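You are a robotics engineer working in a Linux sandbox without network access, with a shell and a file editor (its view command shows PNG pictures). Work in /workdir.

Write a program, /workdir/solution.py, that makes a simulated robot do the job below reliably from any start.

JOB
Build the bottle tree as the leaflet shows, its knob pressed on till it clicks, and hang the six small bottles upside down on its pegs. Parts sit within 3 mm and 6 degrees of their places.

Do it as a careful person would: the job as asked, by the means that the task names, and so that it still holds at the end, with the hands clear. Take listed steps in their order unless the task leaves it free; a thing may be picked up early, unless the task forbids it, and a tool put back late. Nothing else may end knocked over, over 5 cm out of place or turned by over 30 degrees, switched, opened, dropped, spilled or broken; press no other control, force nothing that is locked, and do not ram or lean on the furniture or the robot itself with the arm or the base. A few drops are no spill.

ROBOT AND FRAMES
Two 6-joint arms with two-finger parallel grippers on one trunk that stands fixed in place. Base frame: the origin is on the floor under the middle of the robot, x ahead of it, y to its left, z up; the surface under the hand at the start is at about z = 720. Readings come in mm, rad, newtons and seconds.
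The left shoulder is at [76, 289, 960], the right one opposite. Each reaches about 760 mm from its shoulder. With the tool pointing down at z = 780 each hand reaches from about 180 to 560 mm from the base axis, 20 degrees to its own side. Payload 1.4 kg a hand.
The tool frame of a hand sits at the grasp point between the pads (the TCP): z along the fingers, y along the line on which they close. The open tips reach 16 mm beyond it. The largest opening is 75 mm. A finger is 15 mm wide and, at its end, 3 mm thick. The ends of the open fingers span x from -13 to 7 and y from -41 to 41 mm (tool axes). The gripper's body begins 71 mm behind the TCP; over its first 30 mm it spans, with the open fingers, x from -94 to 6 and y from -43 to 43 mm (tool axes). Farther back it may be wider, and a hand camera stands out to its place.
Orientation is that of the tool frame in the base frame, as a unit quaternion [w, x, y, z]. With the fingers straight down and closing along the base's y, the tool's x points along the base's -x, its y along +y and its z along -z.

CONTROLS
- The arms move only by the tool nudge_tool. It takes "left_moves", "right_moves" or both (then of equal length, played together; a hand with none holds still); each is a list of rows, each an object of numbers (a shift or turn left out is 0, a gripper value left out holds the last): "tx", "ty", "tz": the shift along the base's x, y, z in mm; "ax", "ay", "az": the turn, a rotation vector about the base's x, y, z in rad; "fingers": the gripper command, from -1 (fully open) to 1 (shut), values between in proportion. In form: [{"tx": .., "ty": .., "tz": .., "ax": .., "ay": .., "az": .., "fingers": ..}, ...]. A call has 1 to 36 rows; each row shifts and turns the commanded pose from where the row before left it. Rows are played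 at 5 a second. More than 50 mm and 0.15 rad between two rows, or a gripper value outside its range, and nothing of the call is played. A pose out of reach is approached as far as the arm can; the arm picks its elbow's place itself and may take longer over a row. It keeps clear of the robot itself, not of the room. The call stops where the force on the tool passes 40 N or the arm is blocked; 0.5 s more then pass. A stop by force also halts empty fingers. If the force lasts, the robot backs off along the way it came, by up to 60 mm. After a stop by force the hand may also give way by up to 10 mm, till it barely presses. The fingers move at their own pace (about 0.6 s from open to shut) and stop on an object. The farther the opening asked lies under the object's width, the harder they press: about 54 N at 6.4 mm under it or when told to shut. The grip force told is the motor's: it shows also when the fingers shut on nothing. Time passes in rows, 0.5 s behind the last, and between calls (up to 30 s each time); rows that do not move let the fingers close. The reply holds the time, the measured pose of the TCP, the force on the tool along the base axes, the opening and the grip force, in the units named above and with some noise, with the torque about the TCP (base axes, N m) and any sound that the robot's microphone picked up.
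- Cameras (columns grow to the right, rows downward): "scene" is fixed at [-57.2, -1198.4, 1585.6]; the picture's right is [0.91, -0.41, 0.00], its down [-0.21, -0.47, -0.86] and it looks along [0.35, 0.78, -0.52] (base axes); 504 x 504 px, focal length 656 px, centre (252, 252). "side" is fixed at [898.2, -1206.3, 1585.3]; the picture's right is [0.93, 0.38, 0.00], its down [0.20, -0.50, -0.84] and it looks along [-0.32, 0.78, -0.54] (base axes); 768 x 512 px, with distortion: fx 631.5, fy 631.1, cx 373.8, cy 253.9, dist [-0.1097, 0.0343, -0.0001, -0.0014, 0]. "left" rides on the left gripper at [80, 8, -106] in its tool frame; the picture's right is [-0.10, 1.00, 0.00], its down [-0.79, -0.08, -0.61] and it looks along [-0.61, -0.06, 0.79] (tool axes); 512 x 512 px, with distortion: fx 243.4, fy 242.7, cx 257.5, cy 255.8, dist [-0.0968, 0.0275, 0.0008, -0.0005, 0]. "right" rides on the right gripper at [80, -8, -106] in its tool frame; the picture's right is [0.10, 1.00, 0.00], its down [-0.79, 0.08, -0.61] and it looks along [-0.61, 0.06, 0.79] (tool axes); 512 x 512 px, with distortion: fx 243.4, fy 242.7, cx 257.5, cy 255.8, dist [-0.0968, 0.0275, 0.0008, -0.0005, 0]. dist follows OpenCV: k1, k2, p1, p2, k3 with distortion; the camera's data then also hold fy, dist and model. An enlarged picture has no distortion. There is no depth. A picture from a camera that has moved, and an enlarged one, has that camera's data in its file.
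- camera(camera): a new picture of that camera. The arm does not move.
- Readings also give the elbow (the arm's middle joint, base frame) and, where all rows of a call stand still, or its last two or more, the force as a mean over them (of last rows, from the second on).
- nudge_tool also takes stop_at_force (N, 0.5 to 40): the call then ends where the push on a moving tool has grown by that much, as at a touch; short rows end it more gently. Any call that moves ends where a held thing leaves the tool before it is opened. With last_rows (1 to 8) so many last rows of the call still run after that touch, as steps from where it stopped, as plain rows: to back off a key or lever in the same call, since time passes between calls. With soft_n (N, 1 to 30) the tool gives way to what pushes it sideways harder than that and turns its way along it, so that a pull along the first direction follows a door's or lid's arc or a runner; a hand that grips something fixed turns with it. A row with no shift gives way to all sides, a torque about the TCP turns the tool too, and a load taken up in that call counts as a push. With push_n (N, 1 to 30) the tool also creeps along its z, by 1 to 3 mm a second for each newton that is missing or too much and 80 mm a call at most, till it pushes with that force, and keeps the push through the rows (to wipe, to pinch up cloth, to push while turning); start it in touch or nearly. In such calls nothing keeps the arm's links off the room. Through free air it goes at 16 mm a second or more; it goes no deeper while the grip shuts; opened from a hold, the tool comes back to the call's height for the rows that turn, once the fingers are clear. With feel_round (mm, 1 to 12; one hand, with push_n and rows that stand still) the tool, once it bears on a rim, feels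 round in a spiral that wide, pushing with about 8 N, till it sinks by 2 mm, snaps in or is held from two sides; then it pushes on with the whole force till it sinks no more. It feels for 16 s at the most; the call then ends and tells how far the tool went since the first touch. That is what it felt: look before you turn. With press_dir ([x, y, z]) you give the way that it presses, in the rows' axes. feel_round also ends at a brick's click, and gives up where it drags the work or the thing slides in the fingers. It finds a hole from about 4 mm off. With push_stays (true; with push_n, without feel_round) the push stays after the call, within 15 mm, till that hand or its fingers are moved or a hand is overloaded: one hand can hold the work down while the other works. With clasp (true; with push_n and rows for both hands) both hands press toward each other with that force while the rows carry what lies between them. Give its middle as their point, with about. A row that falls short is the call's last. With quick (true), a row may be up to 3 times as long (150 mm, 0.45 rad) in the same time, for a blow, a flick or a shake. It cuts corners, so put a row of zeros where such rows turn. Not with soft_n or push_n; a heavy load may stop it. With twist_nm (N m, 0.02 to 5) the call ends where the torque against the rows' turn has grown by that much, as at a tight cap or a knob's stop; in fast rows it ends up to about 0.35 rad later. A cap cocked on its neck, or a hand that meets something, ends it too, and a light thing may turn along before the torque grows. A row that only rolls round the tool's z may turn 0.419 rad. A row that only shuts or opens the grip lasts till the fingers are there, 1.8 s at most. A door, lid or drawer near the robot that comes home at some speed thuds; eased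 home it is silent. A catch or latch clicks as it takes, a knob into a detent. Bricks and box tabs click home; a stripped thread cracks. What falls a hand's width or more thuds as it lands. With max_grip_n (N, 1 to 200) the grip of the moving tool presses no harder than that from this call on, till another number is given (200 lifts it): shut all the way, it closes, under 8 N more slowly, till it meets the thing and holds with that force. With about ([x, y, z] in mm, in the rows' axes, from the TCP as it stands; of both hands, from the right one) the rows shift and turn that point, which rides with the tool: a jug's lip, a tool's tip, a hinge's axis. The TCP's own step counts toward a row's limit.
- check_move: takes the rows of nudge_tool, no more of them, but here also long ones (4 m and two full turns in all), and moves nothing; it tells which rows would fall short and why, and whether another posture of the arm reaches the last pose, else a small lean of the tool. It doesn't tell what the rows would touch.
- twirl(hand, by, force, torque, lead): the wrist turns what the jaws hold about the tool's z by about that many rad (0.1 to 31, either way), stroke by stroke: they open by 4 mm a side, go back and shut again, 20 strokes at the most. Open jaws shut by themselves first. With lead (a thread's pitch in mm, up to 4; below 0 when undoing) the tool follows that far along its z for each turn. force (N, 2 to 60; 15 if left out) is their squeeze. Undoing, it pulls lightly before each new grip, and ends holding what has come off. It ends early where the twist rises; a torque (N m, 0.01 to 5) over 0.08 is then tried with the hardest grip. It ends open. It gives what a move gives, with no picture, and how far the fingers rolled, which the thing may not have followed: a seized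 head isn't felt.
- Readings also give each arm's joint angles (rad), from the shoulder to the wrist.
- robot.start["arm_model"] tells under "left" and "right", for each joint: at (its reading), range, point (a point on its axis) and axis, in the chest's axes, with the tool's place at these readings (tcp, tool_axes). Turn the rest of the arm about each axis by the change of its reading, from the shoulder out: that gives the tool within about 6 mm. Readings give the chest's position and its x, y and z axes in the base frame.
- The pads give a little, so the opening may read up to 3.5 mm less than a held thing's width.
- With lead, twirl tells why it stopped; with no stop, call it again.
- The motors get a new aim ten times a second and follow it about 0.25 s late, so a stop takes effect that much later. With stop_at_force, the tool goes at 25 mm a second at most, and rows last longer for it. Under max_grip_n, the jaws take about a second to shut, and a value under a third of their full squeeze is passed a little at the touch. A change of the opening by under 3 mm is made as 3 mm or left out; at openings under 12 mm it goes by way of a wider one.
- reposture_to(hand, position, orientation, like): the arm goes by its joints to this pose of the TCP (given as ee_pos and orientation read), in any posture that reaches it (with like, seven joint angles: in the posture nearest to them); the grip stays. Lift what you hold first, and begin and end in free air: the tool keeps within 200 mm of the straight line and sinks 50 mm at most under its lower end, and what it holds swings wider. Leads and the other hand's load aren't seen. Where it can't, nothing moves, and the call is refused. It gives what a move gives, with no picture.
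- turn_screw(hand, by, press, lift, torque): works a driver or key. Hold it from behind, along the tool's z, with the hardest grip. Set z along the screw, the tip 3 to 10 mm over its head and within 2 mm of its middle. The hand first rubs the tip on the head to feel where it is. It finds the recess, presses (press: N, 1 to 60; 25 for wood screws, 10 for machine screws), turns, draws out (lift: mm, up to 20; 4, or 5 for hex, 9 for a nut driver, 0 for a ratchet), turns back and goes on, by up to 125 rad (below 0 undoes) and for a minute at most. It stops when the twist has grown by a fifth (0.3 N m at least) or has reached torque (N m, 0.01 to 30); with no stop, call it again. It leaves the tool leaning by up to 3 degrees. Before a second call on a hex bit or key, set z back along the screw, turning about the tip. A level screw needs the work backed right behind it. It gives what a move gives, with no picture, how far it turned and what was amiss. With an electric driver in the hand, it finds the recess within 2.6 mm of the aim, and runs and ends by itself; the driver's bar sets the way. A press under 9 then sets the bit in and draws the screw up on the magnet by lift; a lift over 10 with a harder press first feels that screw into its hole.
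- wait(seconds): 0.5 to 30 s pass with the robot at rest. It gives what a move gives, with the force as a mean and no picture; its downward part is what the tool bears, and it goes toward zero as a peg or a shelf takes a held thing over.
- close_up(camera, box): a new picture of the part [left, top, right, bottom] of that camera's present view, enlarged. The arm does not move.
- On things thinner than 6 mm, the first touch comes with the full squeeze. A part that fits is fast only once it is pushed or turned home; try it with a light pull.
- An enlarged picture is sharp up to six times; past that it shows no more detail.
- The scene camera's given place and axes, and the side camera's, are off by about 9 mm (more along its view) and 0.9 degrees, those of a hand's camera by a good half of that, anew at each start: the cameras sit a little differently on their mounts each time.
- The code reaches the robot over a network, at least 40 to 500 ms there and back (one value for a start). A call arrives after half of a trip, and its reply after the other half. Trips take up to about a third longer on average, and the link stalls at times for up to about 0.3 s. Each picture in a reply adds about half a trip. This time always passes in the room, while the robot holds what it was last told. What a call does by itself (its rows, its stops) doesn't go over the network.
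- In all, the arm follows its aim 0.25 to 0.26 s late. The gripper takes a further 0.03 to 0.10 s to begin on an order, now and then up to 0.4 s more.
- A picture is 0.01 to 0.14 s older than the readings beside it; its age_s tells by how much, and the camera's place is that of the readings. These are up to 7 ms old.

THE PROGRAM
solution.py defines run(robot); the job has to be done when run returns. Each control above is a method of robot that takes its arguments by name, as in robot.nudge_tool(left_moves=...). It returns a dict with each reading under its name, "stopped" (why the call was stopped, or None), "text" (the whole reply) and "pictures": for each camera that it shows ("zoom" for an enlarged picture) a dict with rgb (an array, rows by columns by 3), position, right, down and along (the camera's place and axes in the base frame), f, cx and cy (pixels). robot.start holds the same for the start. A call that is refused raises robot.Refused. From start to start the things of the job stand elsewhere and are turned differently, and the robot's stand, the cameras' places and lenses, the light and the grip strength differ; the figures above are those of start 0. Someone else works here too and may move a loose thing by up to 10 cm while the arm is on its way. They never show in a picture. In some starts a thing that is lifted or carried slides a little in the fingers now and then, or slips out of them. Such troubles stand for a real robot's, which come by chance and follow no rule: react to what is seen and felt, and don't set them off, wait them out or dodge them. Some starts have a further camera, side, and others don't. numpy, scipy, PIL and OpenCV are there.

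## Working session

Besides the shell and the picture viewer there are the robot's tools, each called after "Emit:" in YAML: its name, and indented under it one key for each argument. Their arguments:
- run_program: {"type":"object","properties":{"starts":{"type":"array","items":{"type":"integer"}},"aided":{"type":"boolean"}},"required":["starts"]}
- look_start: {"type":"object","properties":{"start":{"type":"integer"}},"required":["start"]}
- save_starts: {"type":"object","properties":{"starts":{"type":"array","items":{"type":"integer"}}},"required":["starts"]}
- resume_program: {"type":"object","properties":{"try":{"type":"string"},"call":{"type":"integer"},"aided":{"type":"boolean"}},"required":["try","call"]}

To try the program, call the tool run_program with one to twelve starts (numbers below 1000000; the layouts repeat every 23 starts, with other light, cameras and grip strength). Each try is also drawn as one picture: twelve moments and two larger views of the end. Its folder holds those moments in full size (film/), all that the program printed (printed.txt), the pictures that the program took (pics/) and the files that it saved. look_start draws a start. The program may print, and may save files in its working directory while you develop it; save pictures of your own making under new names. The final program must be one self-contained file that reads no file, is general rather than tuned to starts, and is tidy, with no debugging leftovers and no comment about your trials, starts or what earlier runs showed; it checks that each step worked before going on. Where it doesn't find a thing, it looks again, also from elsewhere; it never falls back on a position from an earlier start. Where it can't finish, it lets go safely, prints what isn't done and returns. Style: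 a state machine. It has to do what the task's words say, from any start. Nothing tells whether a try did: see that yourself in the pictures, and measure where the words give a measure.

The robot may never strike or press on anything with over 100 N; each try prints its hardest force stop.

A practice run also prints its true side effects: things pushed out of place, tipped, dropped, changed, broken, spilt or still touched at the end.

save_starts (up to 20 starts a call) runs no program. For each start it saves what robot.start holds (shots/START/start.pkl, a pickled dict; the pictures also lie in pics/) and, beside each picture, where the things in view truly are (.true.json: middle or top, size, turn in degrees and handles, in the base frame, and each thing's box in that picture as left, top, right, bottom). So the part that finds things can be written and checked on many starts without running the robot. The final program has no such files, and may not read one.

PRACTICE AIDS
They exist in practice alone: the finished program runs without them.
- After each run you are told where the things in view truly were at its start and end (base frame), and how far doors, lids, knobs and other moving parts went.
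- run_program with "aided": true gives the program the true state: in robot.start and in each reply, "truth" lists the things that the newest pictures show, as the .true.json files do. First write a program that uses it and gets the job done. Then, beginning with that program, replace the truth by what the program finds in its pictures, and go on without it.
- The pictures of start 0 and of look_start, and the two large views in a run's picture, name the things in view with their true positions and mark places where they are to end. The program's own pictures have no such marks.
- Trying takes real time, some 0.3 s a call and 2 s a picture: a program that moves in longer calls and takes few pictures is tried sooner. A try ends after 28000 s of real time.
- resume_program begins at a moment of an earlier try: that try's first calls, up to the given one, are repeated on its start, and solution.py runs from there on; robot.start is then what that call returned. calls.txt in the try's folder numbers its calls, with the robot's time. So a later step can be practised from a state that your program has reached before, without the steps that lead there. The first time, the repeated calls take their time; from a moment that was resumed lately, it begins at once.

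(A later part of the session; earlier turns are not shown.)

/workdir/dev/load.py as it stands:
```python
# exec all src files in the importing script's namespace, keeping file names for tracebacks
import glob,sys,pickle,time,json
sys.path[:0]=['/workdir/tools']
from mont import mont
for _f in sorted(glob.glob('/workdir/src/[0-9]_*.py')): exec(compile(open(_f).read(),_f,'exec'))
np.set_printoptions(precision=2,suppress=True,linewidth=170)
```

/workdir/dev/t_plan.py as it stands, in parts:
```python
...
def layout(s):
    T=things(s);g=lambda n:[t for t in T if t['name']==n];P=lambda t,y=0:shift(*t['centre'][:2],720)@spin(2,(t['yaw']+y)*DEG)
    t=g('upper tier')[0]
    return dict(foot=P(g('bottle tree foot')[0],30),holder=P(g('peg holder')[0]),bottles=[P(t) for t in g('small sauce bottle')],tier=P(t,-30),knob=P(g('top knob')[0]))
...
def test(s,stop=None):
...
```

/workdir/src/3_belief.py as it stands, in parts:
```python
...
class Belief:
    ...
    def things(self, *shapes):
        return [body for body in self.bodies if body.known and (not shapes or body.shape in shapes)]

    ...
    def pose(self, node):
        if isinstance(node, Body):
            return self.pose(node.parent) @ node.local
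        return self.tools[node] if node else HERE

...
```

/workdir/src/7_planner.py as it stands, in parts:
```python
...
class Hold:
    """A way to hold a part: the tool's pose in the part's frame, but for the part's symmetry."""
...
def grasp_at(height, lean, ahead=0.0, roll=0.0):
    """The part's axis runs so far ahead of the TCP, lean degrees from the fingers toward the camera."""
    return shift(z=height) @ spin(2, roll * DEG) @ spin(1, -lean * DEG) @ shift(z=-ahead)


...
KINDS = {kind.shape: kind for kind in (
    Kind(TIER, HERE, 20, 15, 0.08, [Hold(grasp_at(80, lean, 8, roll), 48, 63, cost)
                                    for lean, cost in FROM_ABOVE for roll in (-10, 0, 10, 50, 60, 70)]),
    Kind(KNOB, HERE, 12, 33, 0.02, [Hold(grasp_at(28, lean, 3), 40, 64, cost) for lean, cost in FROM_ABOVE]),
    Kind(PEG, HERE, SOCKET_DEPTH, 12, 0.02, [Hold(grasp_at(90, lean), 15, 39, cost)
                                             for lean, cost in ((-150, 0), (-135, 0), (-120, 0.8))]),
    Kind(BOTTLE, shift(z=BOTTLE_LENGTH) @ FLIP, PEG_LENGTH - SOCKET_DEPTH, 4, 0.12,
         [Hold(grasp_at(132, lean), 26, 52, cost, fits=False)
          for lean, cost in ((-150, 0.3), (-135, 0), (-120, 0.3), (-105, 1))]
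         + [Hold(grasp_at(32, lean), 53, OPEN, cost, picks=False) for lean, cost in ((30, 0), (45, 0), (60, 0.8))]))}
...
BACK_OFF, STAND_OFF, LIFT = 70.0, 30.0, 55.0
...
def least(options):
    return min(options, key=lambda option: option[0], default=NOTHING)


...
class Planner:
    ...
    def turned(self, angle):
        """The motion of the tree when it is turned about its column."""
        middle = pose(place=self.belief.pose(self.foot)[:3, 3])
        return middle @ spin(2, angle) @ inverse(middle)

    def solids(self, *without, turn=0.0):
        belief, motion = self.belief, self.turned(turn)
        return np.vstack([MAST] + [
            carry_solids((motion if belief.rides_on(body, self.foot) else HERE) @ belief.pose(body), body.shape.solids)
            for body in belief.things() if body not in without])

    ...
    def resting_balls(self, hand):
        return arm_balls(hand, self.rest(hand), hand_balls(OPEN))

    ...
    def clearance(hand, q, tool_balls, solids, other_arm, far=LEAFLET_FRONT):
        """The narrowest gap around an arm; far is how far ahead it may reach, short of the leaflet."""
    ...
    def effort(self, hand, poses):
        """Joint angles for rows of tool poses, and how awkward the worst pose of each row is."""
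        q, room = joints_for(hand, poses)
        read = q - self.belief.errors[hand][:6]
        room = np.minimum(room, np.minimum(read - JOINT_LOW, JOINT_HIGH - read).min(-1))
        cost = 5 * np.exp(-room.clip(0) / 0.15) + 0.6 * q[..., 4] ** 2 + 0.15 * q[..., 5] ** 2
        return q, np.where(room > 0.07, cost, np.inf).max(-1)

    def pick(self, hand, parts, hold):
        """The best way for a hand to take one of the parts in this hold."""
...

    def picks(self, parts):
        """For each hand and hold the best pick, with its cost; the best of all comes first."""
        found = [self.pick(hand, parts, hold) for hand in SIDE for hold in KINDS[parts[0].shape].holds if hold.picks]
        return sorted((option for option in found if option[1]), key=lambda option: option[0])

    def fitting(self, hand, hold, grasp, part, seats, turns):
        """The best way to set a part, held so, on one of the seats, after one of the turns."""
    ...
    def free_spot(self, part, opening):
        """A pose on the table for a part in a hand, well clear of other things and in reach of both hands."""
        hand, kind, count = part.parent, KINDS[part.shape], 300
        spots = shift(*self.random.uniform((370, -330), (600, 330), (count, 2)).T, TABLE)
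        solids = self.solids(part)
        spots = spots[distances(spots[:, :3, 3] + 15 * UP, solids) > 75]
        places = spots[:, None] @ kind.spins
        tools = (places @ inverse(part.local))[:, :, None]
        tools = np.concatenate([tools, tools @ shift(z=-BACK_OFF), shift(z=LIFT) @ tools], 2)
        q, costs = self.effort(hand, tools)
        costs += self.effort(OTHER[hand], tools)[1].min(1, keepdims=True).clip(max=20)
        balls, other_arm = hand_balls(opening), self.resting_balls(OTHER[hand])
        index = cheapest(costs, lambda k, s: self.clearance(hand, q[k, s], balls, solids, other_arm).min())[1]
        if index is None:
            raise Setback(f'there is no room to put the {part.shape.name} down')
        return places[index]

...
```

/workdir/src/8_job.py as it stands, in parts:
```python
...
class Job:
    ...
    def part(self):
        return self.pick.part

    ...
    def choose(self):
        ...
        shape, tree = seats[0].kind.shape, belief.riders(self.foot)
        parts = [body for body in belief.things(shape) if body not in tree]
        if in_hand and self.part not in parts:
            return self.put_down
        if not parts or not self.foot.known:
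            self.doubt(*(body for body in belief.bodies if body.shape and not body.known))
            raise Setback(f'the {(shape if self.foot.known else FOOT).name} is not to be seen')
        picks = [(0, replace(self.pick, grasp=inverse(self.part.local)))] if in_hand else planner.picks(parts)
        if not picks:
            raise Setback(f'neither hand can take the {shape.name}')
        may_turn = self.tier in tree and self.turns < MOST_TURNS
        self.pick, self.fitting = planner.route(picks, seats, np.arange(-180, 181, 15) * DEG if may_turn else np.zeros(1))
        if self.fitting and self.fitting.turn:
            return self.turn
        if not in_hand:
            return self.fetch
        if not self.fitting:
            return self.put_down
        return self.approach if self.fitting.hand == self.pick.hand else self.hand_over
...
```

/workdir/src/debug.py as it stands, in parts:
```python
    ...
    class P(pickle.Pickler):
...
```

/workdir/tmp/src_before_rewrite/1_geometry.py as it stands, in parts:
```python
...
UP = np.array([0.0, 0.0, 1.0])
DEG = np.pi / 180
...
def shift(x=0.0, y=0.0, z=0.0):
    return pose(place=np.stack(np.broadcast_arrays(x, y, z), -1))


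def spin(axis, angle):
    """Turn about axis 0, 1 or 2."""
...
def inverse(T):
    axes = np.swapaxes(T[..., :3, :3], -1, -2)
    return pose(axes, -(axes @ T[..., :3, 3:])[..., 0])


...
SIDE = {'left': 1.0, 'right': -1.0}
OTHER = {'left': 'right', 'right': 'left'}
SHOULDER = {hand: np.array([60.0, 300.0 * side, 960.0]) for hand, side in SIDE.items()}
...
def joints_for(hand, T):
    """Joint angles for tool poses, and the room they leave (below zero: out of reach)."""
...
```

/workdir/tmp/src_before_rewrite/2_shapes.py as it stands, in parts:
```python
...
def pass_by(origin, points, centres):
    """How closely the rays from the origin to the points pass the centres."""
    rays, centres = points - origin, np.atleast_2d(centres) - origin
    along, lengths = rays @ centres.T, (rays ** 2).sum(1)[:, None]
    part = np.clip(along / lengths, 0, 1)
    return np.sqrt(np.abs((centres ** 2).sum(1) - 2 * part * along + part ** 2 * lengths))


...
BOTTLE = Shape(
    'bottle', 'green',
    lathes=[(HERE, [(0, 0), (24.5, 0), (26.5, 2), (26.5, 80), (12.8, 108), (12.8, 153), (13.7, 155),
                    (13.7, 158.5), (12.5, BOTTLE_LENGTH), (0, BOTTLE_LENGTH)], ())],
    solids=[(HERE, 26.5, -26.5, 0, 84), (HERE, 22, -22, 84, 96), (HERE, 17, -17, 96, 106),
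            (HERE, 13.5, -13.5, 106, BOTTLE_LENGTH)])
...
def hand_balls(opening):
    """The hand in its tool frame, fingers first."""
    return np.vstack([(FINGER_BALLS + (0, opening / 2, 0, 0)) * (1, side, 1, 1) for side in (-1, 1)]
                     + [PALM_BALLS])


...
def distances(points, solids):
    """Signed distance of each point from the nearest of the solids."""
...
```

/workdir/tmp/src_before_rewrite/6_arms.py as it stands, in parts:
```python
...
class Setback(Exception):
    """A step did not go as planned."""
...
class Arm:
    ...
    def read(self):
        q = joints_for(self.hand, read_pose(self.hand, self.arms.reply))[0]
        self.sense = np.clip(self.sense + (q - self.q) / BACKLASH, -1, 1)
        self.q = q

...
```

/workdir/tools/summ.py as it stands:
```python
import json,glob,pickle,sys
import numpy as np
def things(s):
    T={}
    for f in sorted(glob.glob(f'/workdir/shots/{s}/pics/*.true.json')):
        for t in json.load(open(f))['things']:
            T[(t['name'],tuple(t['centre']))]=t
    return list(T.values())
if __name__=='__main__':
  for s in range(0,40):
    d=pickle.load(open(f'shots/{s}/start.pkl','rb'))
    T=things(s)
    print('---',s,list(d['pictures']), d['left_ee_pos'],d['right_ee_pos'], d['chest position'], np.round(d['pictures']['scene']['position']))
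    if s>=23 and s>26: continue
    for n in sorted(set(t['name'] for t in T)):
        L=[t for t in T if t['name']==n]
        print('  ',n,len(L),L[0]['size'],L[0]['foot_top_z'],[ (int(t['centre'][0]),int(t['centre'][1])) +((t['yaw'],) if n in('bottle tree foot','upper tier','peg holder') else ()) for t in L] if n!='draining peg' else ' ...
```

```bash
def test(s,stop=None):
    J=Job(Rb);B=J.belief;P=J.planner;L=layout(s);Z=np.eye(6)*1e-6;t0=time.time();J.sought=[]
    for n in('foot','holder','tier','knob'): B.put(getattr(J,n),None,L[n],Z)
    for b,T in zip(J.bottles,L['bottles']): B.put(b,None,T,Z)
    for b,T in zip(J.pegs,HOLES): B.put(b,J.holder,T,Z)
    J.eyes.look=lambda *a:None
    def go(h,q,op=OPEN,plan=True):
        if plan:
            try: n=len(paced(h,P.way(h,q,op),BRISK))
            except Setback: print('[noway]',h,B.pose(h)[:3,3],tool_pose(h,q)[:3,3],[b.shape.name for b in B.things() if b.parent==h]);n=0
            rows.append(n)
        B.visit({**B.postures,h:Posture(q,np.zeros(6),op)})
    at=lambda h,T,op,plan=False:go(h,joints_for(h,T)[0],op,plan)
    rows=[]
    for h in SIDE: go(h,P.rest(h),plan=False)
    def park(h):
        if abs(B.joints[h]-P.rest(h)).max()>.1: go(h,P.rest(h))
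    out=f"{s} foot {L['foot'][:2,3]} "
    try:
      for _ in range(90):
        st=J.choose();pk,f=J.pick,J.fitting;h=pk.hand;part=pk.part
        if st==J.inspect: break
        if st==J.turn:
            J.turns+=1
            if part.parent in SIDE: park(h);out+='*'
            pk,a=P.turning(J.tier,f.turn);h=pk.hand;park(OTHER[h]);at(h,B.pose(J.tier)@pk.grasp@shift(z=-70),64,True)
            J.foot.local=P.turned(a)@J.foot.local;at(h,B.pose(J.tier)@pk.grasp@shift(z=-70),64);out+=f'({h[0]}{a/DEG:.0f})'
        elif st==J.fetch:
            park(OTHER[h]);G=B.pose(part)@pk.grasp
            at(h,G@shift(z=-70),pk.hold.opening,True);at(h,G,pk.hold.width);B.attach(part,h);at(h,shift(z=LIFT)@G,pk.hold.width)
        elif st==J.hand_over:
            q,p2=P.meeting(part,f.hold);park(p2.hand)
            go(h,q,pk.hold.width);G=B.pose(part)@p2.grasp;at(p2.hand,G@shift(z=-70),OPEN,True);at(p2.hand,G,53);B.attach(part,p2.hand);at(h,B.pose(h)@shift(z=-70),50);out+=f'{h[0]}{B.pose(part)[2,3]:.0f}>';J.pick=p2
        elif st==J.put_down:
            park(OTHER[h]);T=P.free_spot(part,pk.hold.opening);G=T@inverse(part.local);at(h,shift(z=LIFT)@G,pk.hold.width,True);B.put(part,None,T,Z);at(h,G@shift(z=-70),pk.hold.opening);out+=f'[down {T[0,3]:.0f},{T[1,3]:.0f}]'
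            J.setbacks.append('');assert len(J.setbacks)<3,'LOOP'
        elif st==J.approach:
            park(OTHER[h]);at(h,J.tool_at(f.seat.kind.depth+30),pk.hold.width,True);at(h,J.tool_at(0),pk.hold.width);B.attach(part,f.seat.owner);f.seat.part=part;at(h,B.pose(h)@shift(z=-70),pk.hold.opening)
            J.turns=0;J.setbacks=[];out+=f"{h[0].upper()}{np.degrees(np.arctan2(f.hold.grasp[2,0],f.hold.grasp[2,2])):.0f} "
    except (Setback,AssertionError) as e: out+='!!'+str(e)
    print(out,f'| rows {sum(rows)} max {max(rows or [0])} {time.time()-t0:.0f}s',flush=True)
    return J
if __name__=='__main__':
    for s in map(int,sys.argv[1:]): test(s)
EOF
cd dev && export OMP_NUM_THREADS=1 OPENBLAS_NUM_THREADS=1; (timeout 550 python t_plan.py 0 3 5 8 > ../tmp/a.txt 2>&1 &  timeout 550 python t_plan.py 11 13 18 4 > ../tmp/b.txt 2>&1; wait); cat ../tmp/a.txt ../tmp/b.txt
```

```text
0 foot [429. -71.] L-130 L-145 R-135 L-150 L-150 R-135 R-135 (r-45)R-135 r1090>L30 l1069>R30 (r45)r1052>L45 r1061>L30 (r-75)r1072>L30 (r-120)r1065>L30  | rows 913 max 30 16s
3 foot [486. -38.] L-130 L-145 R-135 L-150 L-150 R-135 R-120 (r60)L-150 r1090>L30 (r-45)r1020>L45 (r105)r1046>L45 r1059>L30 (r-45)r1107>L45 (r105)!!neither hand can take the bottle | rows 857 max 35 13s
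5 foot [427.   4.] L-160 L-145 L-135 L-150 R-120 L-150 L-135 (l60)L-135 r1090>L30 r977>L60 (l75)r971>L45 r1067>L30 (r-15)r1096>L60 !!neither hand can take the bottle | rows 780 max 31 12s
8 foot [ 537. -128.] L-115 [down 576,304][down 474,296][down 371,11]!!LOOP | rows 83 max 17 2s
11 foot [598. -88.] L-115 [down 421,38]R-130 L-150 R-135 (r-75)R-135 L-150 L-120 (r79)L-120 l957>R30 r915>L30 (r68)r862>L60 r880>L30 (r-60)r954>L45 !!there is no way to turn the tree | rows 880 max 33 22s
13 foot [ 485. -162.] L-130 L-130 L-150 R-150 R-120 L-150 R-135 (r30)L-135 r1090>L30 (r60)r895>L45 (r120)r864>L45 r877>L30 !!neither hand can take the bottle | rows 773 max 27 21s
18 foot [564. -50.] L-130 L-130 L-150 R-135 (r45)L-135 L-150 R-120 (r60)L-135 r897>L30 (r-45)r875>L45 (r90)r926>L60 r1044>L30 (r-30)r1076>L45 !!there is no way to turn the tree | rows 859 max 35 13s
4 foot [453. -14.] L-145 L-145 L-150 L-150 R-135 R-135 R-135 (r30)L-150 r1099>L30 r894>L60 (r60)r1044>L45 r1093>L30 (r-45)r1078>L45 (l60)(r60)r1095>L45  | rows 916 max 31 19s
```

```bash
cd /workdir/dev && export OMP_NUM_THREADS=1 OPENBLAS_NUM_THREADS=1; cat > tmp_a.py <<'EOF'
from t_plan import *
for s in map(int,sys.argv[1:]):
    J=test(s);B=J.belief;P=J.planner
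    print(' left over',[B.pose(b)[:2,3] for b in J.bottles if b.parent is None],'knob',layout(s)['knob'][:2,3],'free seats az',[round(np.degrees(np.arctan2(*(B.pose(x.owner)@x.frame)[[1,0],2]))) for x in J.steps['the upper bottles'] if not x.part],'turn',J.fitting and J.fitting.turn/DEG)
EOF
(timeout 550 python tmp_a.py 3 5 8 > ../tmp/a.txt 2>&1 &  timeout 550 python tmp_a.py 11 13 18 > ../tmp/b.txt 2>&1; wait); cat ../tmp/a.txt ../tmp/b.txt; python - <<'EOF'
from t_plan import *
for s in range(23):
    L=layout(s);print(s,'F',L['foot'][:2,3].round(),'H',L['holder'][:2,3].round(),'T',L['tier'][:2,3].round(),'K',L['knob'][:2,3].round(),'B',*[tuple(int(v) for v in b[:2,3]) for b in L['bottles']])
EOF
```

```text
3 foot [486. -38.] L-130 L-145 R-135 L-150 L-150 R-135 R-120 (r60)L-150 r1090>L30 (r-45)r1020>L45 (r105)r1046>L45 r1059>L30 (r-45)r1107>L45 (r105)!!neither hand can take the bottle | rows 857 max 35 12s
 left over [array([689., -48.])] knob [537. 426.] free seats az [74] turn 105.0
5 foot [427.   4.] L-160 L-145 L-135 L-150 R-120 L-150 L-135 (l60)L-135 r1090>L30 r977>L60 (l75)r971>L45 r1067>L30 (r-15)r1096>L60 !!neither hand can take the bottle | rows 780 max 31 11s
 left over [array([756.,   5.])] knob [398. 482.] free seats az [-15] turn 0.0
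8 foot [ 537. -128.] L-115 [down 576,304][down 474,296][down 371,11]!!LOOP | rows 83 max 17 2s
 left over [array([ 498., -357.]), array([ 488., -513.]), array([ 412., -607.]), array([ 650., -345.]), array([ 592., -573.]), array([ 398., -507.])] knob [601. 116.] free seats az [-3, 117, -123] turn None
11 foot [598. -88.] L-115 [down 421,38]R-130 L-150 R-135 (r-75)R-135 L-150 L-120 (r79)L-120 l957>R30 r915>L30 (r68)r862>L60 r880>L30 (r-60)r954>L45 !!there is no way to turn the tree | rows 880 max 33 22s
 left over [array([ 441., -502.])] knob [638. 279.] free seats az [-53] turn -119.99999999999999
13 foot [ 485. -162.] L-130 L-130 L-150 R-150 R-120 L-150 R-135 (r30)L-135 r1090>L30 (r60)r895>L45 (r120)r864>L45 r877>L30 !!neither hand can take the bottle | rows 773 max 27 20s
 left over [array([ 710., -217.]), array([ 822., -227.])] knob [616. 330.] free seats az [9, -111] turn 0.0
18 foot [564. -50.] L-130 L-130 L-150 R-135 (r45)L-135 L-150 R-120 (r60)L-135 r897>L30 (r-45)r875>L45 (r90)r926>L60 r1044>L30 (r-30)r1076>L45 !!there is no way to turn the tree | rows 859 max 35 13s
 left over [array([ 708., -420.])] knob [608. 446.] free seats az [-33] turn 119.99999999999999
0 F [429. -71.] H [353. 199.] T [678. 439.] K [648. 152.] B (641, -126) (473, -391) (674, -347) (395, -287) (489, -278) (618, -531)
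1 F [547. -56.] H [480. 217.] T [639. 173.] K [674. 311.] B (345, -59) (399, -533) (452, -385) (430, -263) (542, -286) (599, -397)
2 F [586. -46.] H [485. 254.] T [365. -33.] K [665. 277.] B (484, -313) (456, -589) (685, -328) (624, -432) (493, -415) (365, -470)
3 F [486. -38.] H [352. 253.] T [511. 234.] K [537. 426.] B (689, -48) (514, -353) (445, -242) (606, -252) (702, -352) (573, -487)
4 F [453. -14.] H [326. 213.] T [487. 266.] K [532. 381.] B (466, -332) (765, -338) (382, -416) (588, -209) (740, -215) (486, -470)
5 F [427.   4.] H [487. 278.] T [523. 480.] K [398. 482.] B (756, 5) (572, -244) (697, -210) (441, -259) (685, -420) (545, -389)
6 F [501.  58.] H [439. 308.] T [581. 341.] K [494. 512.] B (497, -144) (510, -298) (691, -73) (522, -405) (420, -413) (684, -288)
7 F [470. -71.] H [347. 207.] T [379. 384.] K [621. 335.] B (485, -379) (375, -481) (576, -449) (679, -94) (636, -300) (464, -297)
8 F [ 537. -128.] H [444. 137.] T [613. 333.] K [601. 116.] B (498, -357) (488, -513) (412, -607) (650, -345) (592, -573) (398, -507)
9 F [398. 158.] H [330. 423.] T [566. 381.] K [502. 575.] B (453, -161) (678, 89) (380, -49) (624, -288) (567, -50) (664, -187)
10 F [ 447. -109.] H [461. 168.] T [612.  94.] K [608. 216.] B (332, -421) (435, -519) (285, -648) (312, -511) (451, -398) (648, -364)
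11 F [598. -88.] H [503. 171.] T [674. 160.] K [638. 279.] B (420, -286) (393, -96) (500, -311) (441, -502) (699, -285) (632, -408)
12 F [500. -49.] H [410. 198.] T [572. 186.] K [549. 448.] B (511, -277) (383, -499) (679, -374) (707, -173) (398, -269) (437, -380)
13 F [ 485. -162.] H [434. 137.] T [617.  98.] K [616. 330.] B (408, -378) (358, -493) (604, -602) (499, -430) (710, -217) (822, -227)
14 F [413.   3.] H [430. 265.] T [564. 248.] K [389. 470.] B (416, -249) (635, -106) (486, -330) (600, 137) (609, -324) (337, -378)
15 F [519.   8.] H [534. 279.] T [384. 465.] K [656. 339.] B (518, -241) (419, -335) (741, -261) (438, -208) (556, -356) (780, -363)
16 F [477. -14.] H [483. 255.] T [650. 220.] K [562. 414.] B (445, -236) (659, -174) (592, -254) (733, -288) (474, -338) (654, -389)
17 F [388. -39.] H [337. 203.] T [592. 178.] K [452. 376.] B (351, -335) (435, -409) (653, -464) (463, -312) (330, -463) (682, -163)
18 F [564. -50.] H [464. 204.] T [597. 182.] K [608. 446.] B (439, -232) (759, -233) (484, -467) (553, -326) (708, -420) (391, -432)
19 F [461. -38.] H [430. 261.] T [607. 209.] K [540. 391.] B (456, -502) (377, -395) (378, -303) (531, -297) (457, -266) (610, -376)
20 F [ 539. -102.] H [396. 182.] T [540. 157.] K [342.  28.] B (699, -384) (446, -312) (444, -420) (559, -447) (356, -356) (521, -558)
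21 F [523. -14.] H [391. 298.] T [579. 221.] K [623. 348.] B (506, -365) (739, -202) (386, -404) (645, -212) (502, -229) (401, -298)
22 F [468.  64.] H [318. 328.] T [455. 340.] K [640. 450.] B (368, -373) (589, -150) (410, -279) (272, 5) (597, -332) (632, -441)
```

```bash
cd /workdir && python - <<'EOF'
p='/workdir/src/7_planner.py';s=open(p).read()
old=s[s.index("        spots = spots[distances("):s.index("        balls, other_arm = hand_balls(opening), self.resting_balls(OTHER[hand])\n        index = cheapest")]
s=s.replace(old,'''        spots = spots[distances(spots[:, :3, 3] + 15 * UP, solids) > 55]
        places = spots[:, None] @ kind.spins
        tools = (places @ inverse(part.local))[:, :, None]
        q, costs = self.effort(hand, np.concatenate([tools, tools @ shift(z=-BACK_OFF), shift(z=LIFT) @ tools], 2))
        retaking = [self.effort(OTHER[hand], (places @ hold.grasp)[:, :, None])[1].min(1) + hold.cost
                    for hold in kind.holds if hold.picks]
        costs += (np.min(retaking, 0).clip(max=20) - SIDE[OTHER[hand]] * spots[:, 1, 3] / 100)[:, None]
''')
s=s.replace('''    def picks(self, parts):
        """For each hand and hold the best pick, with its cost; the best of all comes first."""
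        found = [self.pick(hand, parts, hold) for hand in SIDE for hold in KINDS[parts[0].shape].holds if hold.picks]
        return sorted((option for option in found if option[1]), key=lambda option: option[0])
''','''    def elbow_room(self, part):
        """How far from the tree's column an arm can stay on its way to a part."""
        place, column = self.belief.pose(part)[:3, 3] * (1, 1, 0), self.belief.pose(self.foot)[:3, 3] * (1, 1, 0)
        return max(pass_by(shoulder * (1, 1, 0), place[None], column).item() for shoulder in SHOULDER.values())

    def picks(self, parts):
        """For each hand and hold the best pick, with its cost; the best of all comes first.

        Of the bottles, those go first that a fuller tree would shut in.
        """
        shape = parts[0].shape
        for group in [[part] for part in sorted(parts, key=self.elbow_room)] if shape is BOTTLE else [parts]:
            found = [self.pick(hand, group, hold) for hand in SIDE for hold in KINDS[shape].holds if hold.picks]
            if least(found)[1]:
                return sorted((option for option in found if option[1]), key=lambda option: option[0])
        raise Setback(f'neither hand can take the {shape.name}')
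''')
s=s.replace('''         [Hold(grasp_at(132, lean), 26, 52, cost, fits=False)
          for lean, cost in ((-150, 0.3), (-135, 0), (-120, 0.3), (-105, 1))]''','''         [Hold(grasp_at(132, lean, ahead), 26, 52, cost, fits=False)
          for lean, ahead, cost in ((-150, 0, 0.3), (-135, 0, 0), (-120, 0, 0.3), (-105, 6, 1), (-95, 8, 2))]''')
open(p,'w').write(s)
p='/workdir/src/8_job.py';s=open(p).read()
s=s.replace('''        if not picks:
            raise Setback(f'neither hand can take the {shape.name}')
''','')
open(p,'w').write(s)
EOF
cd dev; export OMP_NUM_THREADS=1 OPENBLAS_NUM_THREADS=1; (timeout 570 python t_plan.py 0 1 2 3 4 5 6 7 8 9 10 11 > ../tmp/a.txt 2>&1 &  timeout 570 python t_plan.py 12 13 14 15 16 17 18 19 20 21 22 > ../tmp/b.txt 2>&1; wait); cat ../tmp/a.txt ../tmp/b.txt
```

```text
0 foot [429. -71.] L-130 L-145 R-135 L-150 L-150 R-135 R-135 (r-45)R-135 r1090>L30 (r45)r1009>L45 l1080>R45 r1103>L30 (r-75)r1125>L30 (r-120)r1117>L30  | rows 904 max 28 17s
1 foot [547. -56.] L-130 L-130 L-150 R-135 (r60)L-135 L-150 L-120 (r75)L-135 l963>R30 r895>L30 (r60)r938>L45 r892>L30 (r-60)r966>L45 (r-90)(r-30)r917>L45  | rows 969 max 31 18s
2 foot [586. -46.] R-130 L-130 L-150 L-135 (r-105)L-135 L-150 (r45)L-135 (r-105)L-135 r897>L30 l925>R45 (r45)r946>L45 r922>L30 (r-60)r898>L45 !!there is no way to turn the tree | rows 883 max 30 18s
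3 foot [486. -38.] L-130 L-145 R-135 L-150 L-150 R-135 R-120 (r60)L-150 r1103>L30 l1068>R30 (r60)r1019>L45 r1126>L30 (r-45)r1097>L45 (r105)r1089>L45  | rows 899 max 25 14s
4 foot [453. -14.] L-145 L-145 L-150 L-150 R-135 R-135 R-135 (r30)L-150 r1099>L30 r1004>L60 (r60)r1073>L45 r1061>L30 (r-45)r1061>L45 (l60)(r60)r1095>L45  | rows 910 max 28 15s
5 foot [427.   4.] L-160 L-145 L-135 L-150 R-120 L-150 L-135 (l60)L-135 l1090>R30 r1080>L30 (l75)r1038>L45 r1097>L30 (r-15)r1093>L60 (r90)r1088>L45  | rows 874 max 27 13s
6 foot [501.  58.] L-145 L-145 L-150 L-150 (l60)L-135 L-150 L-135 (l60)L-135 r1030>L30 r949>L45 (l75)r1098>L45 r1097>L30 (r-30)r1102>L45 (l52)(l45)r1127>L45  | rows 870 max 26 11s
7 foot [470. -71.] L-145 L-145 R-135 L-150 L-150 R-135 R-135 (r60)L-150 r1103>L30 l1041>R30 (r45)r1050>L45 r1088>L30 (r-45)r966>L45 (l41)(r75)r1085>L45  | rows 910 max 33 16s
8 foot [ 537. -128.] L-115 [down 373,-11]R-145 L-150 R-135 L-135 L-150 R-135 (r75)L-135 r963>L30 (r-60)r915>L45 (r-90)(r-30)r875>L45 r906>L30 (r-60)r920>L45 (r-120)r869>L45  | rows 1089 max 35 33s
9 foot [398. 158.] L-160 L-160 L-150 L-150 L-135 L-150 L-150 (l45)L-135 l1100>R30 r1027>L30 (l-45)l883>R45 l1055>R30 r1138>L30 (l75)r1094>L45  | rows 857 max 30 12s
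10 foot [ 447. -109.] L-145 L-130 R-135 R-135 L-120 L-150 L-135 R-120 r932>L30 (r30)r877>L45 (r90)(r30)r1024>L45 r1066>L30 (r-60)r1106>L45 (r-90)r893>L60  | rows 984 max 33 20s
11 foot [598. -88.] L-115 [down 379,-202]R-130 L-150 R-135 (r-75)R-135 L-150 L-120 (r79)L-120 r1007>L30 l926>R30 (r68)r885>L60 r1044>L30 (r-60)r885>L45 !!there is no way to turn the tree | rows 880 max 34 15s
12 foot [500. -49.] L-130 L-130 R-135 L-150 L-135 L-150 R-135 (r60)L-135 r1103>L30 (r-30)r1020>L45 (r-30)l1023>R45 r1068>L30 (r-30)r936>L45 (r105)r1031>L45  | rows 952 max 33 17s
13 foot [ 485. -162.] L-130 L-130 L-150 R-150 R-120 L-150 R-135 (r30)L-135 r1103>L30 (r60)r895>L45 (r120)r864>L45 r877>L30 (r75)r891>L45 !!neither hand can take the bottle | rows 923 max 31 21s
14 foot [413.   3.] L-160 L-160 R-135 L-135 R-120 L-150 L-135 R-120 r1078>L30 l1071>R30 r936>L60 r1073>L45 r1045>L60 (r90)r1034>L45  | rows 902 max 30 15s
15 foot [519.   8.] L-145 L-130 L-150 R-120 (r30)L-135 L-150 L-135 (r75)L-135 r1059>L30 l1027>R30 (r60)r960>L45 r1118>L30 l1110>R45 (r56)r1108>L60  | rows 848 max 25 15s
16 foot [477. -14.] L-145 L-145 L-150 L-135 R-120 L-150 L-135 (l60)L-135 r1090>L30 l1068>R30 (r75)r1019>L45 r1074>L30 (r-45)r1117>L45 (l52)(r60)r1100>L45  | rows 877 max 29 14s
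17 foot [388. -39.] L-145 L-145 L-150 R-135 L-150 R-135 R-135 L-135 r1129>L30 l1047>R60 (l-60)r1046>L30 r1027>L45 r983>L60 (r90)r994>L45  | rows 945 max 31 18s
18 foot [564. -50.] L-130 L-130 L-150 R-135 (r45)L-135 L-150 R-120 (r60)L-135 r1063>L30 l921>R45 (r75)r1026>L45 r1064>L30 (r45)r975>L60 (r-79)(r-30)r943>L45  | rows 924 max 32 14s
19 foot [461. -38.] L-145 L-145 L-150 R-135 L-150 L-150 L-120 (r60)L-135 r1090>L30 (r-30)r1020>L45 (l-30)l1067>R45 r1146>L30 (r-45)r1083>L45 (l60)(r60)r982>L45  | rows 938 max 31 19s
20 foot [ 539. -102.] R-130 R-145 L-150 R-135 L-120 L-150 R-135 (r-60)R-135 r1026>L30 (r-30)r895>L45 (r-90)l907>R30 r1099>L30 (r34)r1056>L45 (r-90)(r-30)r866>L45  | rows 1022 max 37 24s
21 foot [523. -14.] L-145 L-130 L-150 L-150 R-120 L-150 L-120 (r60)L-135 r1090>L30 l1007>R30 (r60)r1012>L45 r1099>L30 (r-45)r1045>L45 (r-90)r1058>L60  | rows 920 max 30 15s
22 foot [468.  64.] L-160 L-145 L-150 L-150 (l60)L-150 L-150 L-150 (l75)L-150 l1069>R30 r1065>L30 (r60)r1026>L45 r1064>L30 l1090>R30 (r60)r1155>L45  | rows 800 max 24 10s
```

```bash
cd /workdir/dev && cat > tmp_a.py <<'EOF'
from t_plan import *
T=shift(822,-227,720)
for h in (132,145):
  for ahead in (0,6,10):
    out=[]
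    for lean in (-120,-110,-100,-90,-80,-70):
        G=T@spin(2,np.arange(0,360,5)*DEG)@grasp_at(h,lean,ahead)
        q,room=joints_for('right',G);out.append(f'{lean}:{room.max():.2f}')
    print(h,ahead,*out)
# far reach of the tool point
for z in (800,852,900):
    best=0
    for lean in range(-130,-40,5):
        for x in range(760,900,2):
            G=shift(x,-227,z-132)@spin(2,np.arange(0,360,5)*DEG)@grasp_at(132,lean,0)
            if joints_for('right',G)[1].max()>-.2: best=max(best,x+lean/1000)
    print(z,best)
print([t for t in things(13) if t['name'] not in ('draining peg',)])
EOF
python tmp_a.py | cut -c1-1500
```

```text
132 0 -120:-0.25 -110:-0.25 -100:-0.25 -90:0.08 -80:-0.01 -70:-0.25
132 6 -120:-0.25 -110:-0.25 -100:0.03 -90:0.20 -80:0.13 -70:-0.25
132 10 -120:-0.25 -110:-0.25 -100:0.13 -90:0.26 -80:0.20 -70:-0.25
145 0 -120:-0.25 -110:-0.25 -100:-0.25 -90:0.11 -80:0.07 -70:-0.25
145 6 -120:-0.25 -110:-0.25 -100:0.04 -90:0.22 -80:0.18 -70:-0.25
145 10 -120:-0.25 -110:-0.25 -100:0.14 -90:0.29 -80:0.25 -70:-0.08
800 817.91
852 827.915
900 833.915
[{'name': 'bottle tree foot', 'centre': [485.0, -162.0, 785.0], 'size': [260.0, 260.0, 130.0], 'yaw': -171.0, 'tilt': 0, 'foot_top_z': [720.0, 850.0], 'box': [349, 285, 413, 319]}, {'name': 'upper tier', 'centre': [617.0, 98.0, 768.0], 'size': [106.0, 96.0, 97.0], 'yaw': -162.0, 'tilt': 0, 'foot_top_z': [720.0, 817.0], 'box': [276, 292, 301, 332]}, {'name': 'small sauce bottle', 'centre': [408.0, -378.0, 800.0], 'size': [53.0, 53.0, 160.0], 'yaw': 136.0, 'tilt': 0, 'foot_top_z': [720.0, 880.0], 'box': [467, 193, 492, 256]}, {'name': 'small sauce bottle', 'centre': [358.0, -493.0, 800.0], 'size': [53.0, 53.0, 160.0], 'yaw': -159.0, 'tilt': 0, 'foot_top_z': [720.0, 880.0], 'box': [505, 179, 530, 241]}, {'name':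 'small sauce bottle', 'centre': [604.0, -602.0, 800.0], 'size': [53.0, 53.0, 160.0], 'yaw': 40.0, 'tilt': 0, 'foot_top_z': [720.0, 880.0], 'box': [446, 135, 466, 192]}, {'name': 'small sauce bottle', 'centre': [499.0, -430.0, 800.0], 'size': [53.0, 53.0, 160.0], 'yaw': 41.0, 'tilt': 0, 'foot_top_z': [720.0, 880.0], 'box': [447, 173, 469, 233]}, {'name': 'small sauce bottle', 'centre': [710.0, -217.0, 800.0], 'size': [53.0, 53.0, 160.0], 'yaw': -147.0, 'tilt': 0, 'foot_top_z': [720.0, 880.0], 'box': [331, 181, 353, 231]}, {'name': 'small sauce bottle', 'centre': [822.0, -227.0, 800.0], 'size': [53.0, 53.0, 160.0], 'yaw': 79.0, 'tilt': 0, 'foot_top_z': [720.0, 880.0], 'box': [300, 167, 322, 227]}, {'name': 'top knob', 'centre': [616.0, 330.0, 738.0], 'size': [40.0, 40.0, 3
```

View /workdir/shots/13/pics/000_scene.png

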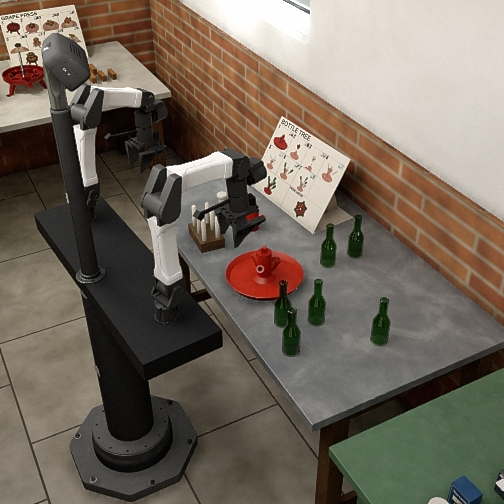

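```bash
cd /workdir/dev && export OMP_NUM_THREADS=1 OPENBLAS_NUM_THREADS=1; cat > tmp_a.py <<'EOF'
from t_plan import *
s=int(sys.argv[1])
J=test(s);B=J.belief;P=J.planner
print(' free seats az',[round(np.degrees(np.arctan2(*(B.pose(x.owner)@x.frame)[[1,0],2]))) for x in J.steps['the upper bottles'] if not x.part],'turn',J.fitting and J.fitting.turn/DEG)
# for each tree turn: best gap of any reachable tier grasp
for turn in range(-120,121,15):
    sol=P.solids(turn=turn*DEG);out=[]
    for hand in SIDE:
        best=[]
        for lean in range(-175,-95,10):
            rolls=np.arange(0,360,10)
            G=P.turned(turn*DEG)@B.pose(J.tier)@np.array([grasp_at(80,lean,8,r) for r in rolls])
            q,c=P.effort(hand,G[:,None]);ok=np.isfinite(c)
            if ok.any():
                g=P.clearance(hand,q[ok,0],hand_balls(63),sol,P.resting_balls(OTHER[hand]))
                best+=[(lean,int(r),round(float(x))) for r,x in zip(rolls[ok],g) if x>2]
        out.append(f'{hand[0]} {best[:7]}')
    print(turn,*out)
EOF
(python tmp_a.py 2 > ../tmp/a.txt 2>&1 &  python tmp_a.py 11 > ../tmp/b.txt 2>&1; wait); cat ../tmp/a.txt ../tmp/b.txt | cut -c1-260
```

```text
2 foot [586. -46.] R-130 L-130 L-150 L-135 (r-105)L-135 L-150 (r45)L-135 (r-105)L-135 r897>L30 l925>R45 (r45)r946>L45 r922>L30 (r-60)r898>L45 !!there is no way to turn the tree | rows 883 max 30 19s
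 free seats az [-42] turn -119.99999999999999
-120 l [(-135, 260, 3), (-125, 290, 4)] r [(-145, 280, 2), (-145, 290, 4), (-145, 300, 7), (-145, 310, 4), (-145, 320, 2), (-145, 340, 3), (-135, 260, 3)]
-105 l [(-135, 260, 3)] r [(-145, 260, 3), (-145, 280, 2), (-145, 290, 4), (-145, 300, 7), (-145, 310, 4), (-145, 320, 2), (-135, 260, 3)]
-90 l [] r [(-145, 250, 6), (-145, 260, 3), (-145, 280, 2), (-145, 290, 4), (-145, 300, 7), (-145, 310, 4), (-135, 260, 3)]
-75 l [] r [(-145, 240, 4), (-145, 250, 6), (-145, 260, 3), (-145, 280, 2), (-145, 290, 4), (-135, 260, 3), (-135, 290, 5)]
-60 l [] r [(-145, 220, 3), (-145, 240, 4), (-145, 250, 6), (-145, 260, 3), (-145, 280, 2), (-135, 260, 3), (-135, 290, 5)]
-45 l [] r [(-145, 200, 2), (-145, 220, 3), (-145, 240, 4), (-145, 250, 6), (-145, 260, 3), (-135, 260, 3), (-125, 290, 4)]
-30 l [] r [(-145, 200, 2), (-145, 220, 3), (-145, 240, 4), (-145, 250, 6), (-135, 260, 3)]
-15 l [] r [(-145, 200, 2), (-145, 220, 3)]
0 l [] r [(-145, 160, 2), (-145, 200, 2), (-145, 220, 3)]
15 l [] r [(-145, 140, 3), (-145, 160, 2), (-145, 200, 2)]
30 l [] r [(-145, 140, 3), (-145, 160, 2)]
45 l [] r [(-145, 120, 4), (-145, 140, 3), (-145, 160, 2)]
60 l [] r [(-145, 100, 3), (-145, 120, 4), (-145, 140, 3), (-145, 160, 2)]
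75 l [] r [(-145, 80, 2), (-145, 100, 3), (-145, 120, 4), (-145, 140, 3)]
90 l [] r [(-145, 80, 2), (-145, 100, 3), (-145, 120, 4)]
105 l [] r [(-145, 80, 2), (-145, 100, 3)]
120 l [(-135, 340, 3)] r [(-145, 40, 2), (-145, 80, 2), (-145, 100, 3)]
11 foot [598. -88.] L-115 [down 379,-202]R-130 L-150 R-135 (r-75)R-135 L-150 L-120 (r79)L-120 r1007>L30 l926>R30 (r68)r885>L60 r1044>L30 (r-60)r885>L45 !!there is no way to turn the tree | rows 880 max 34 17s
 free seats az [-53] turn -119.99999999999999
-120 l [] r [(-145, 280, 2), (-145, 290, 4), (-145, 300, 7), (-145, 310, 4), (-145, 320, 2), (-145, 340, 3), (-145, 350, 6)]
-105 l [] r [(-145, 280, 2), (-145, 290, 4), (-145, 300, 7), (-145, 310, 4), (-145, 320, 2), (-135, 260, 3), (-135, 290, 5)]
-90 l [] r [(-145, 250, 6), (-145, 260, 3), (-145, 280, 2), (-145, 290, 4), (-145, 300, 7), (-145, 310, 4), (-145, 320, 2)]
-75 l [] r [(-145, 240, 4), (-145, 250, 6), (-145, 260, 3), (-145, 280, 2), (-145, 290, 4), (-145, 300, 7), (-135, 260, 3)]
-60 l [] r [(-145, 220, 3), (-145, 240, 4), (-145, 250, 6), (-145, 260, 3), (-145, 280, 2), (-145, 290, 4), (-135, 260, 3)]
-45 l [] r [(-145, 220, 3), (-145, 240, 4), (-145, 250, 6), (-145, 260, 3), (-135, 260, 3), (-135, 290, 5), (-125, 290, 4)]
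-30 l [] r [(-145, 200, 2), (-145, 220, 3), (-145, 240, 4), (-145, 250, 6), (-145, 260, 3), (-135, 260, 3)]
-15 l [] r [(-145, 200, 2), (-145, 220, 3), (-145, 240, 4), (-135, 260, 3)]
0 l [] r [(-145, 160, 2), (-145, 200, 2), (-145, 220, 3)]
15 l [] r [(-145, 160, 2), (-145, 200, 2)]
30 l [] r [(-145, 140, 3), (-145, 160, 2), (-145, 200, 2)]
45 l [] r [(-145, 120, 4), (-145, 140, 3), (-145, 160, 2)]
60 l [] r [(-145, 100, 3), (-145, 120, 4), (-145, 140, 3), (-145, 160, 2)]
75 l [] r [(-145, 100, 3), (-145, 120, 4), (-145, 140, 3)]
90 l [] r [(-145, 80, 2), (-145, 100, 3), (-145, 120, 4), (-145, 140, 3)]
105 l [] r [(-145, 80, 2), (-145, 100, 3), (-145, 120, 4)]
120 l [] r [(-145, 40, 2), (-145, 80, 2), (-145, 100, 3)]
```

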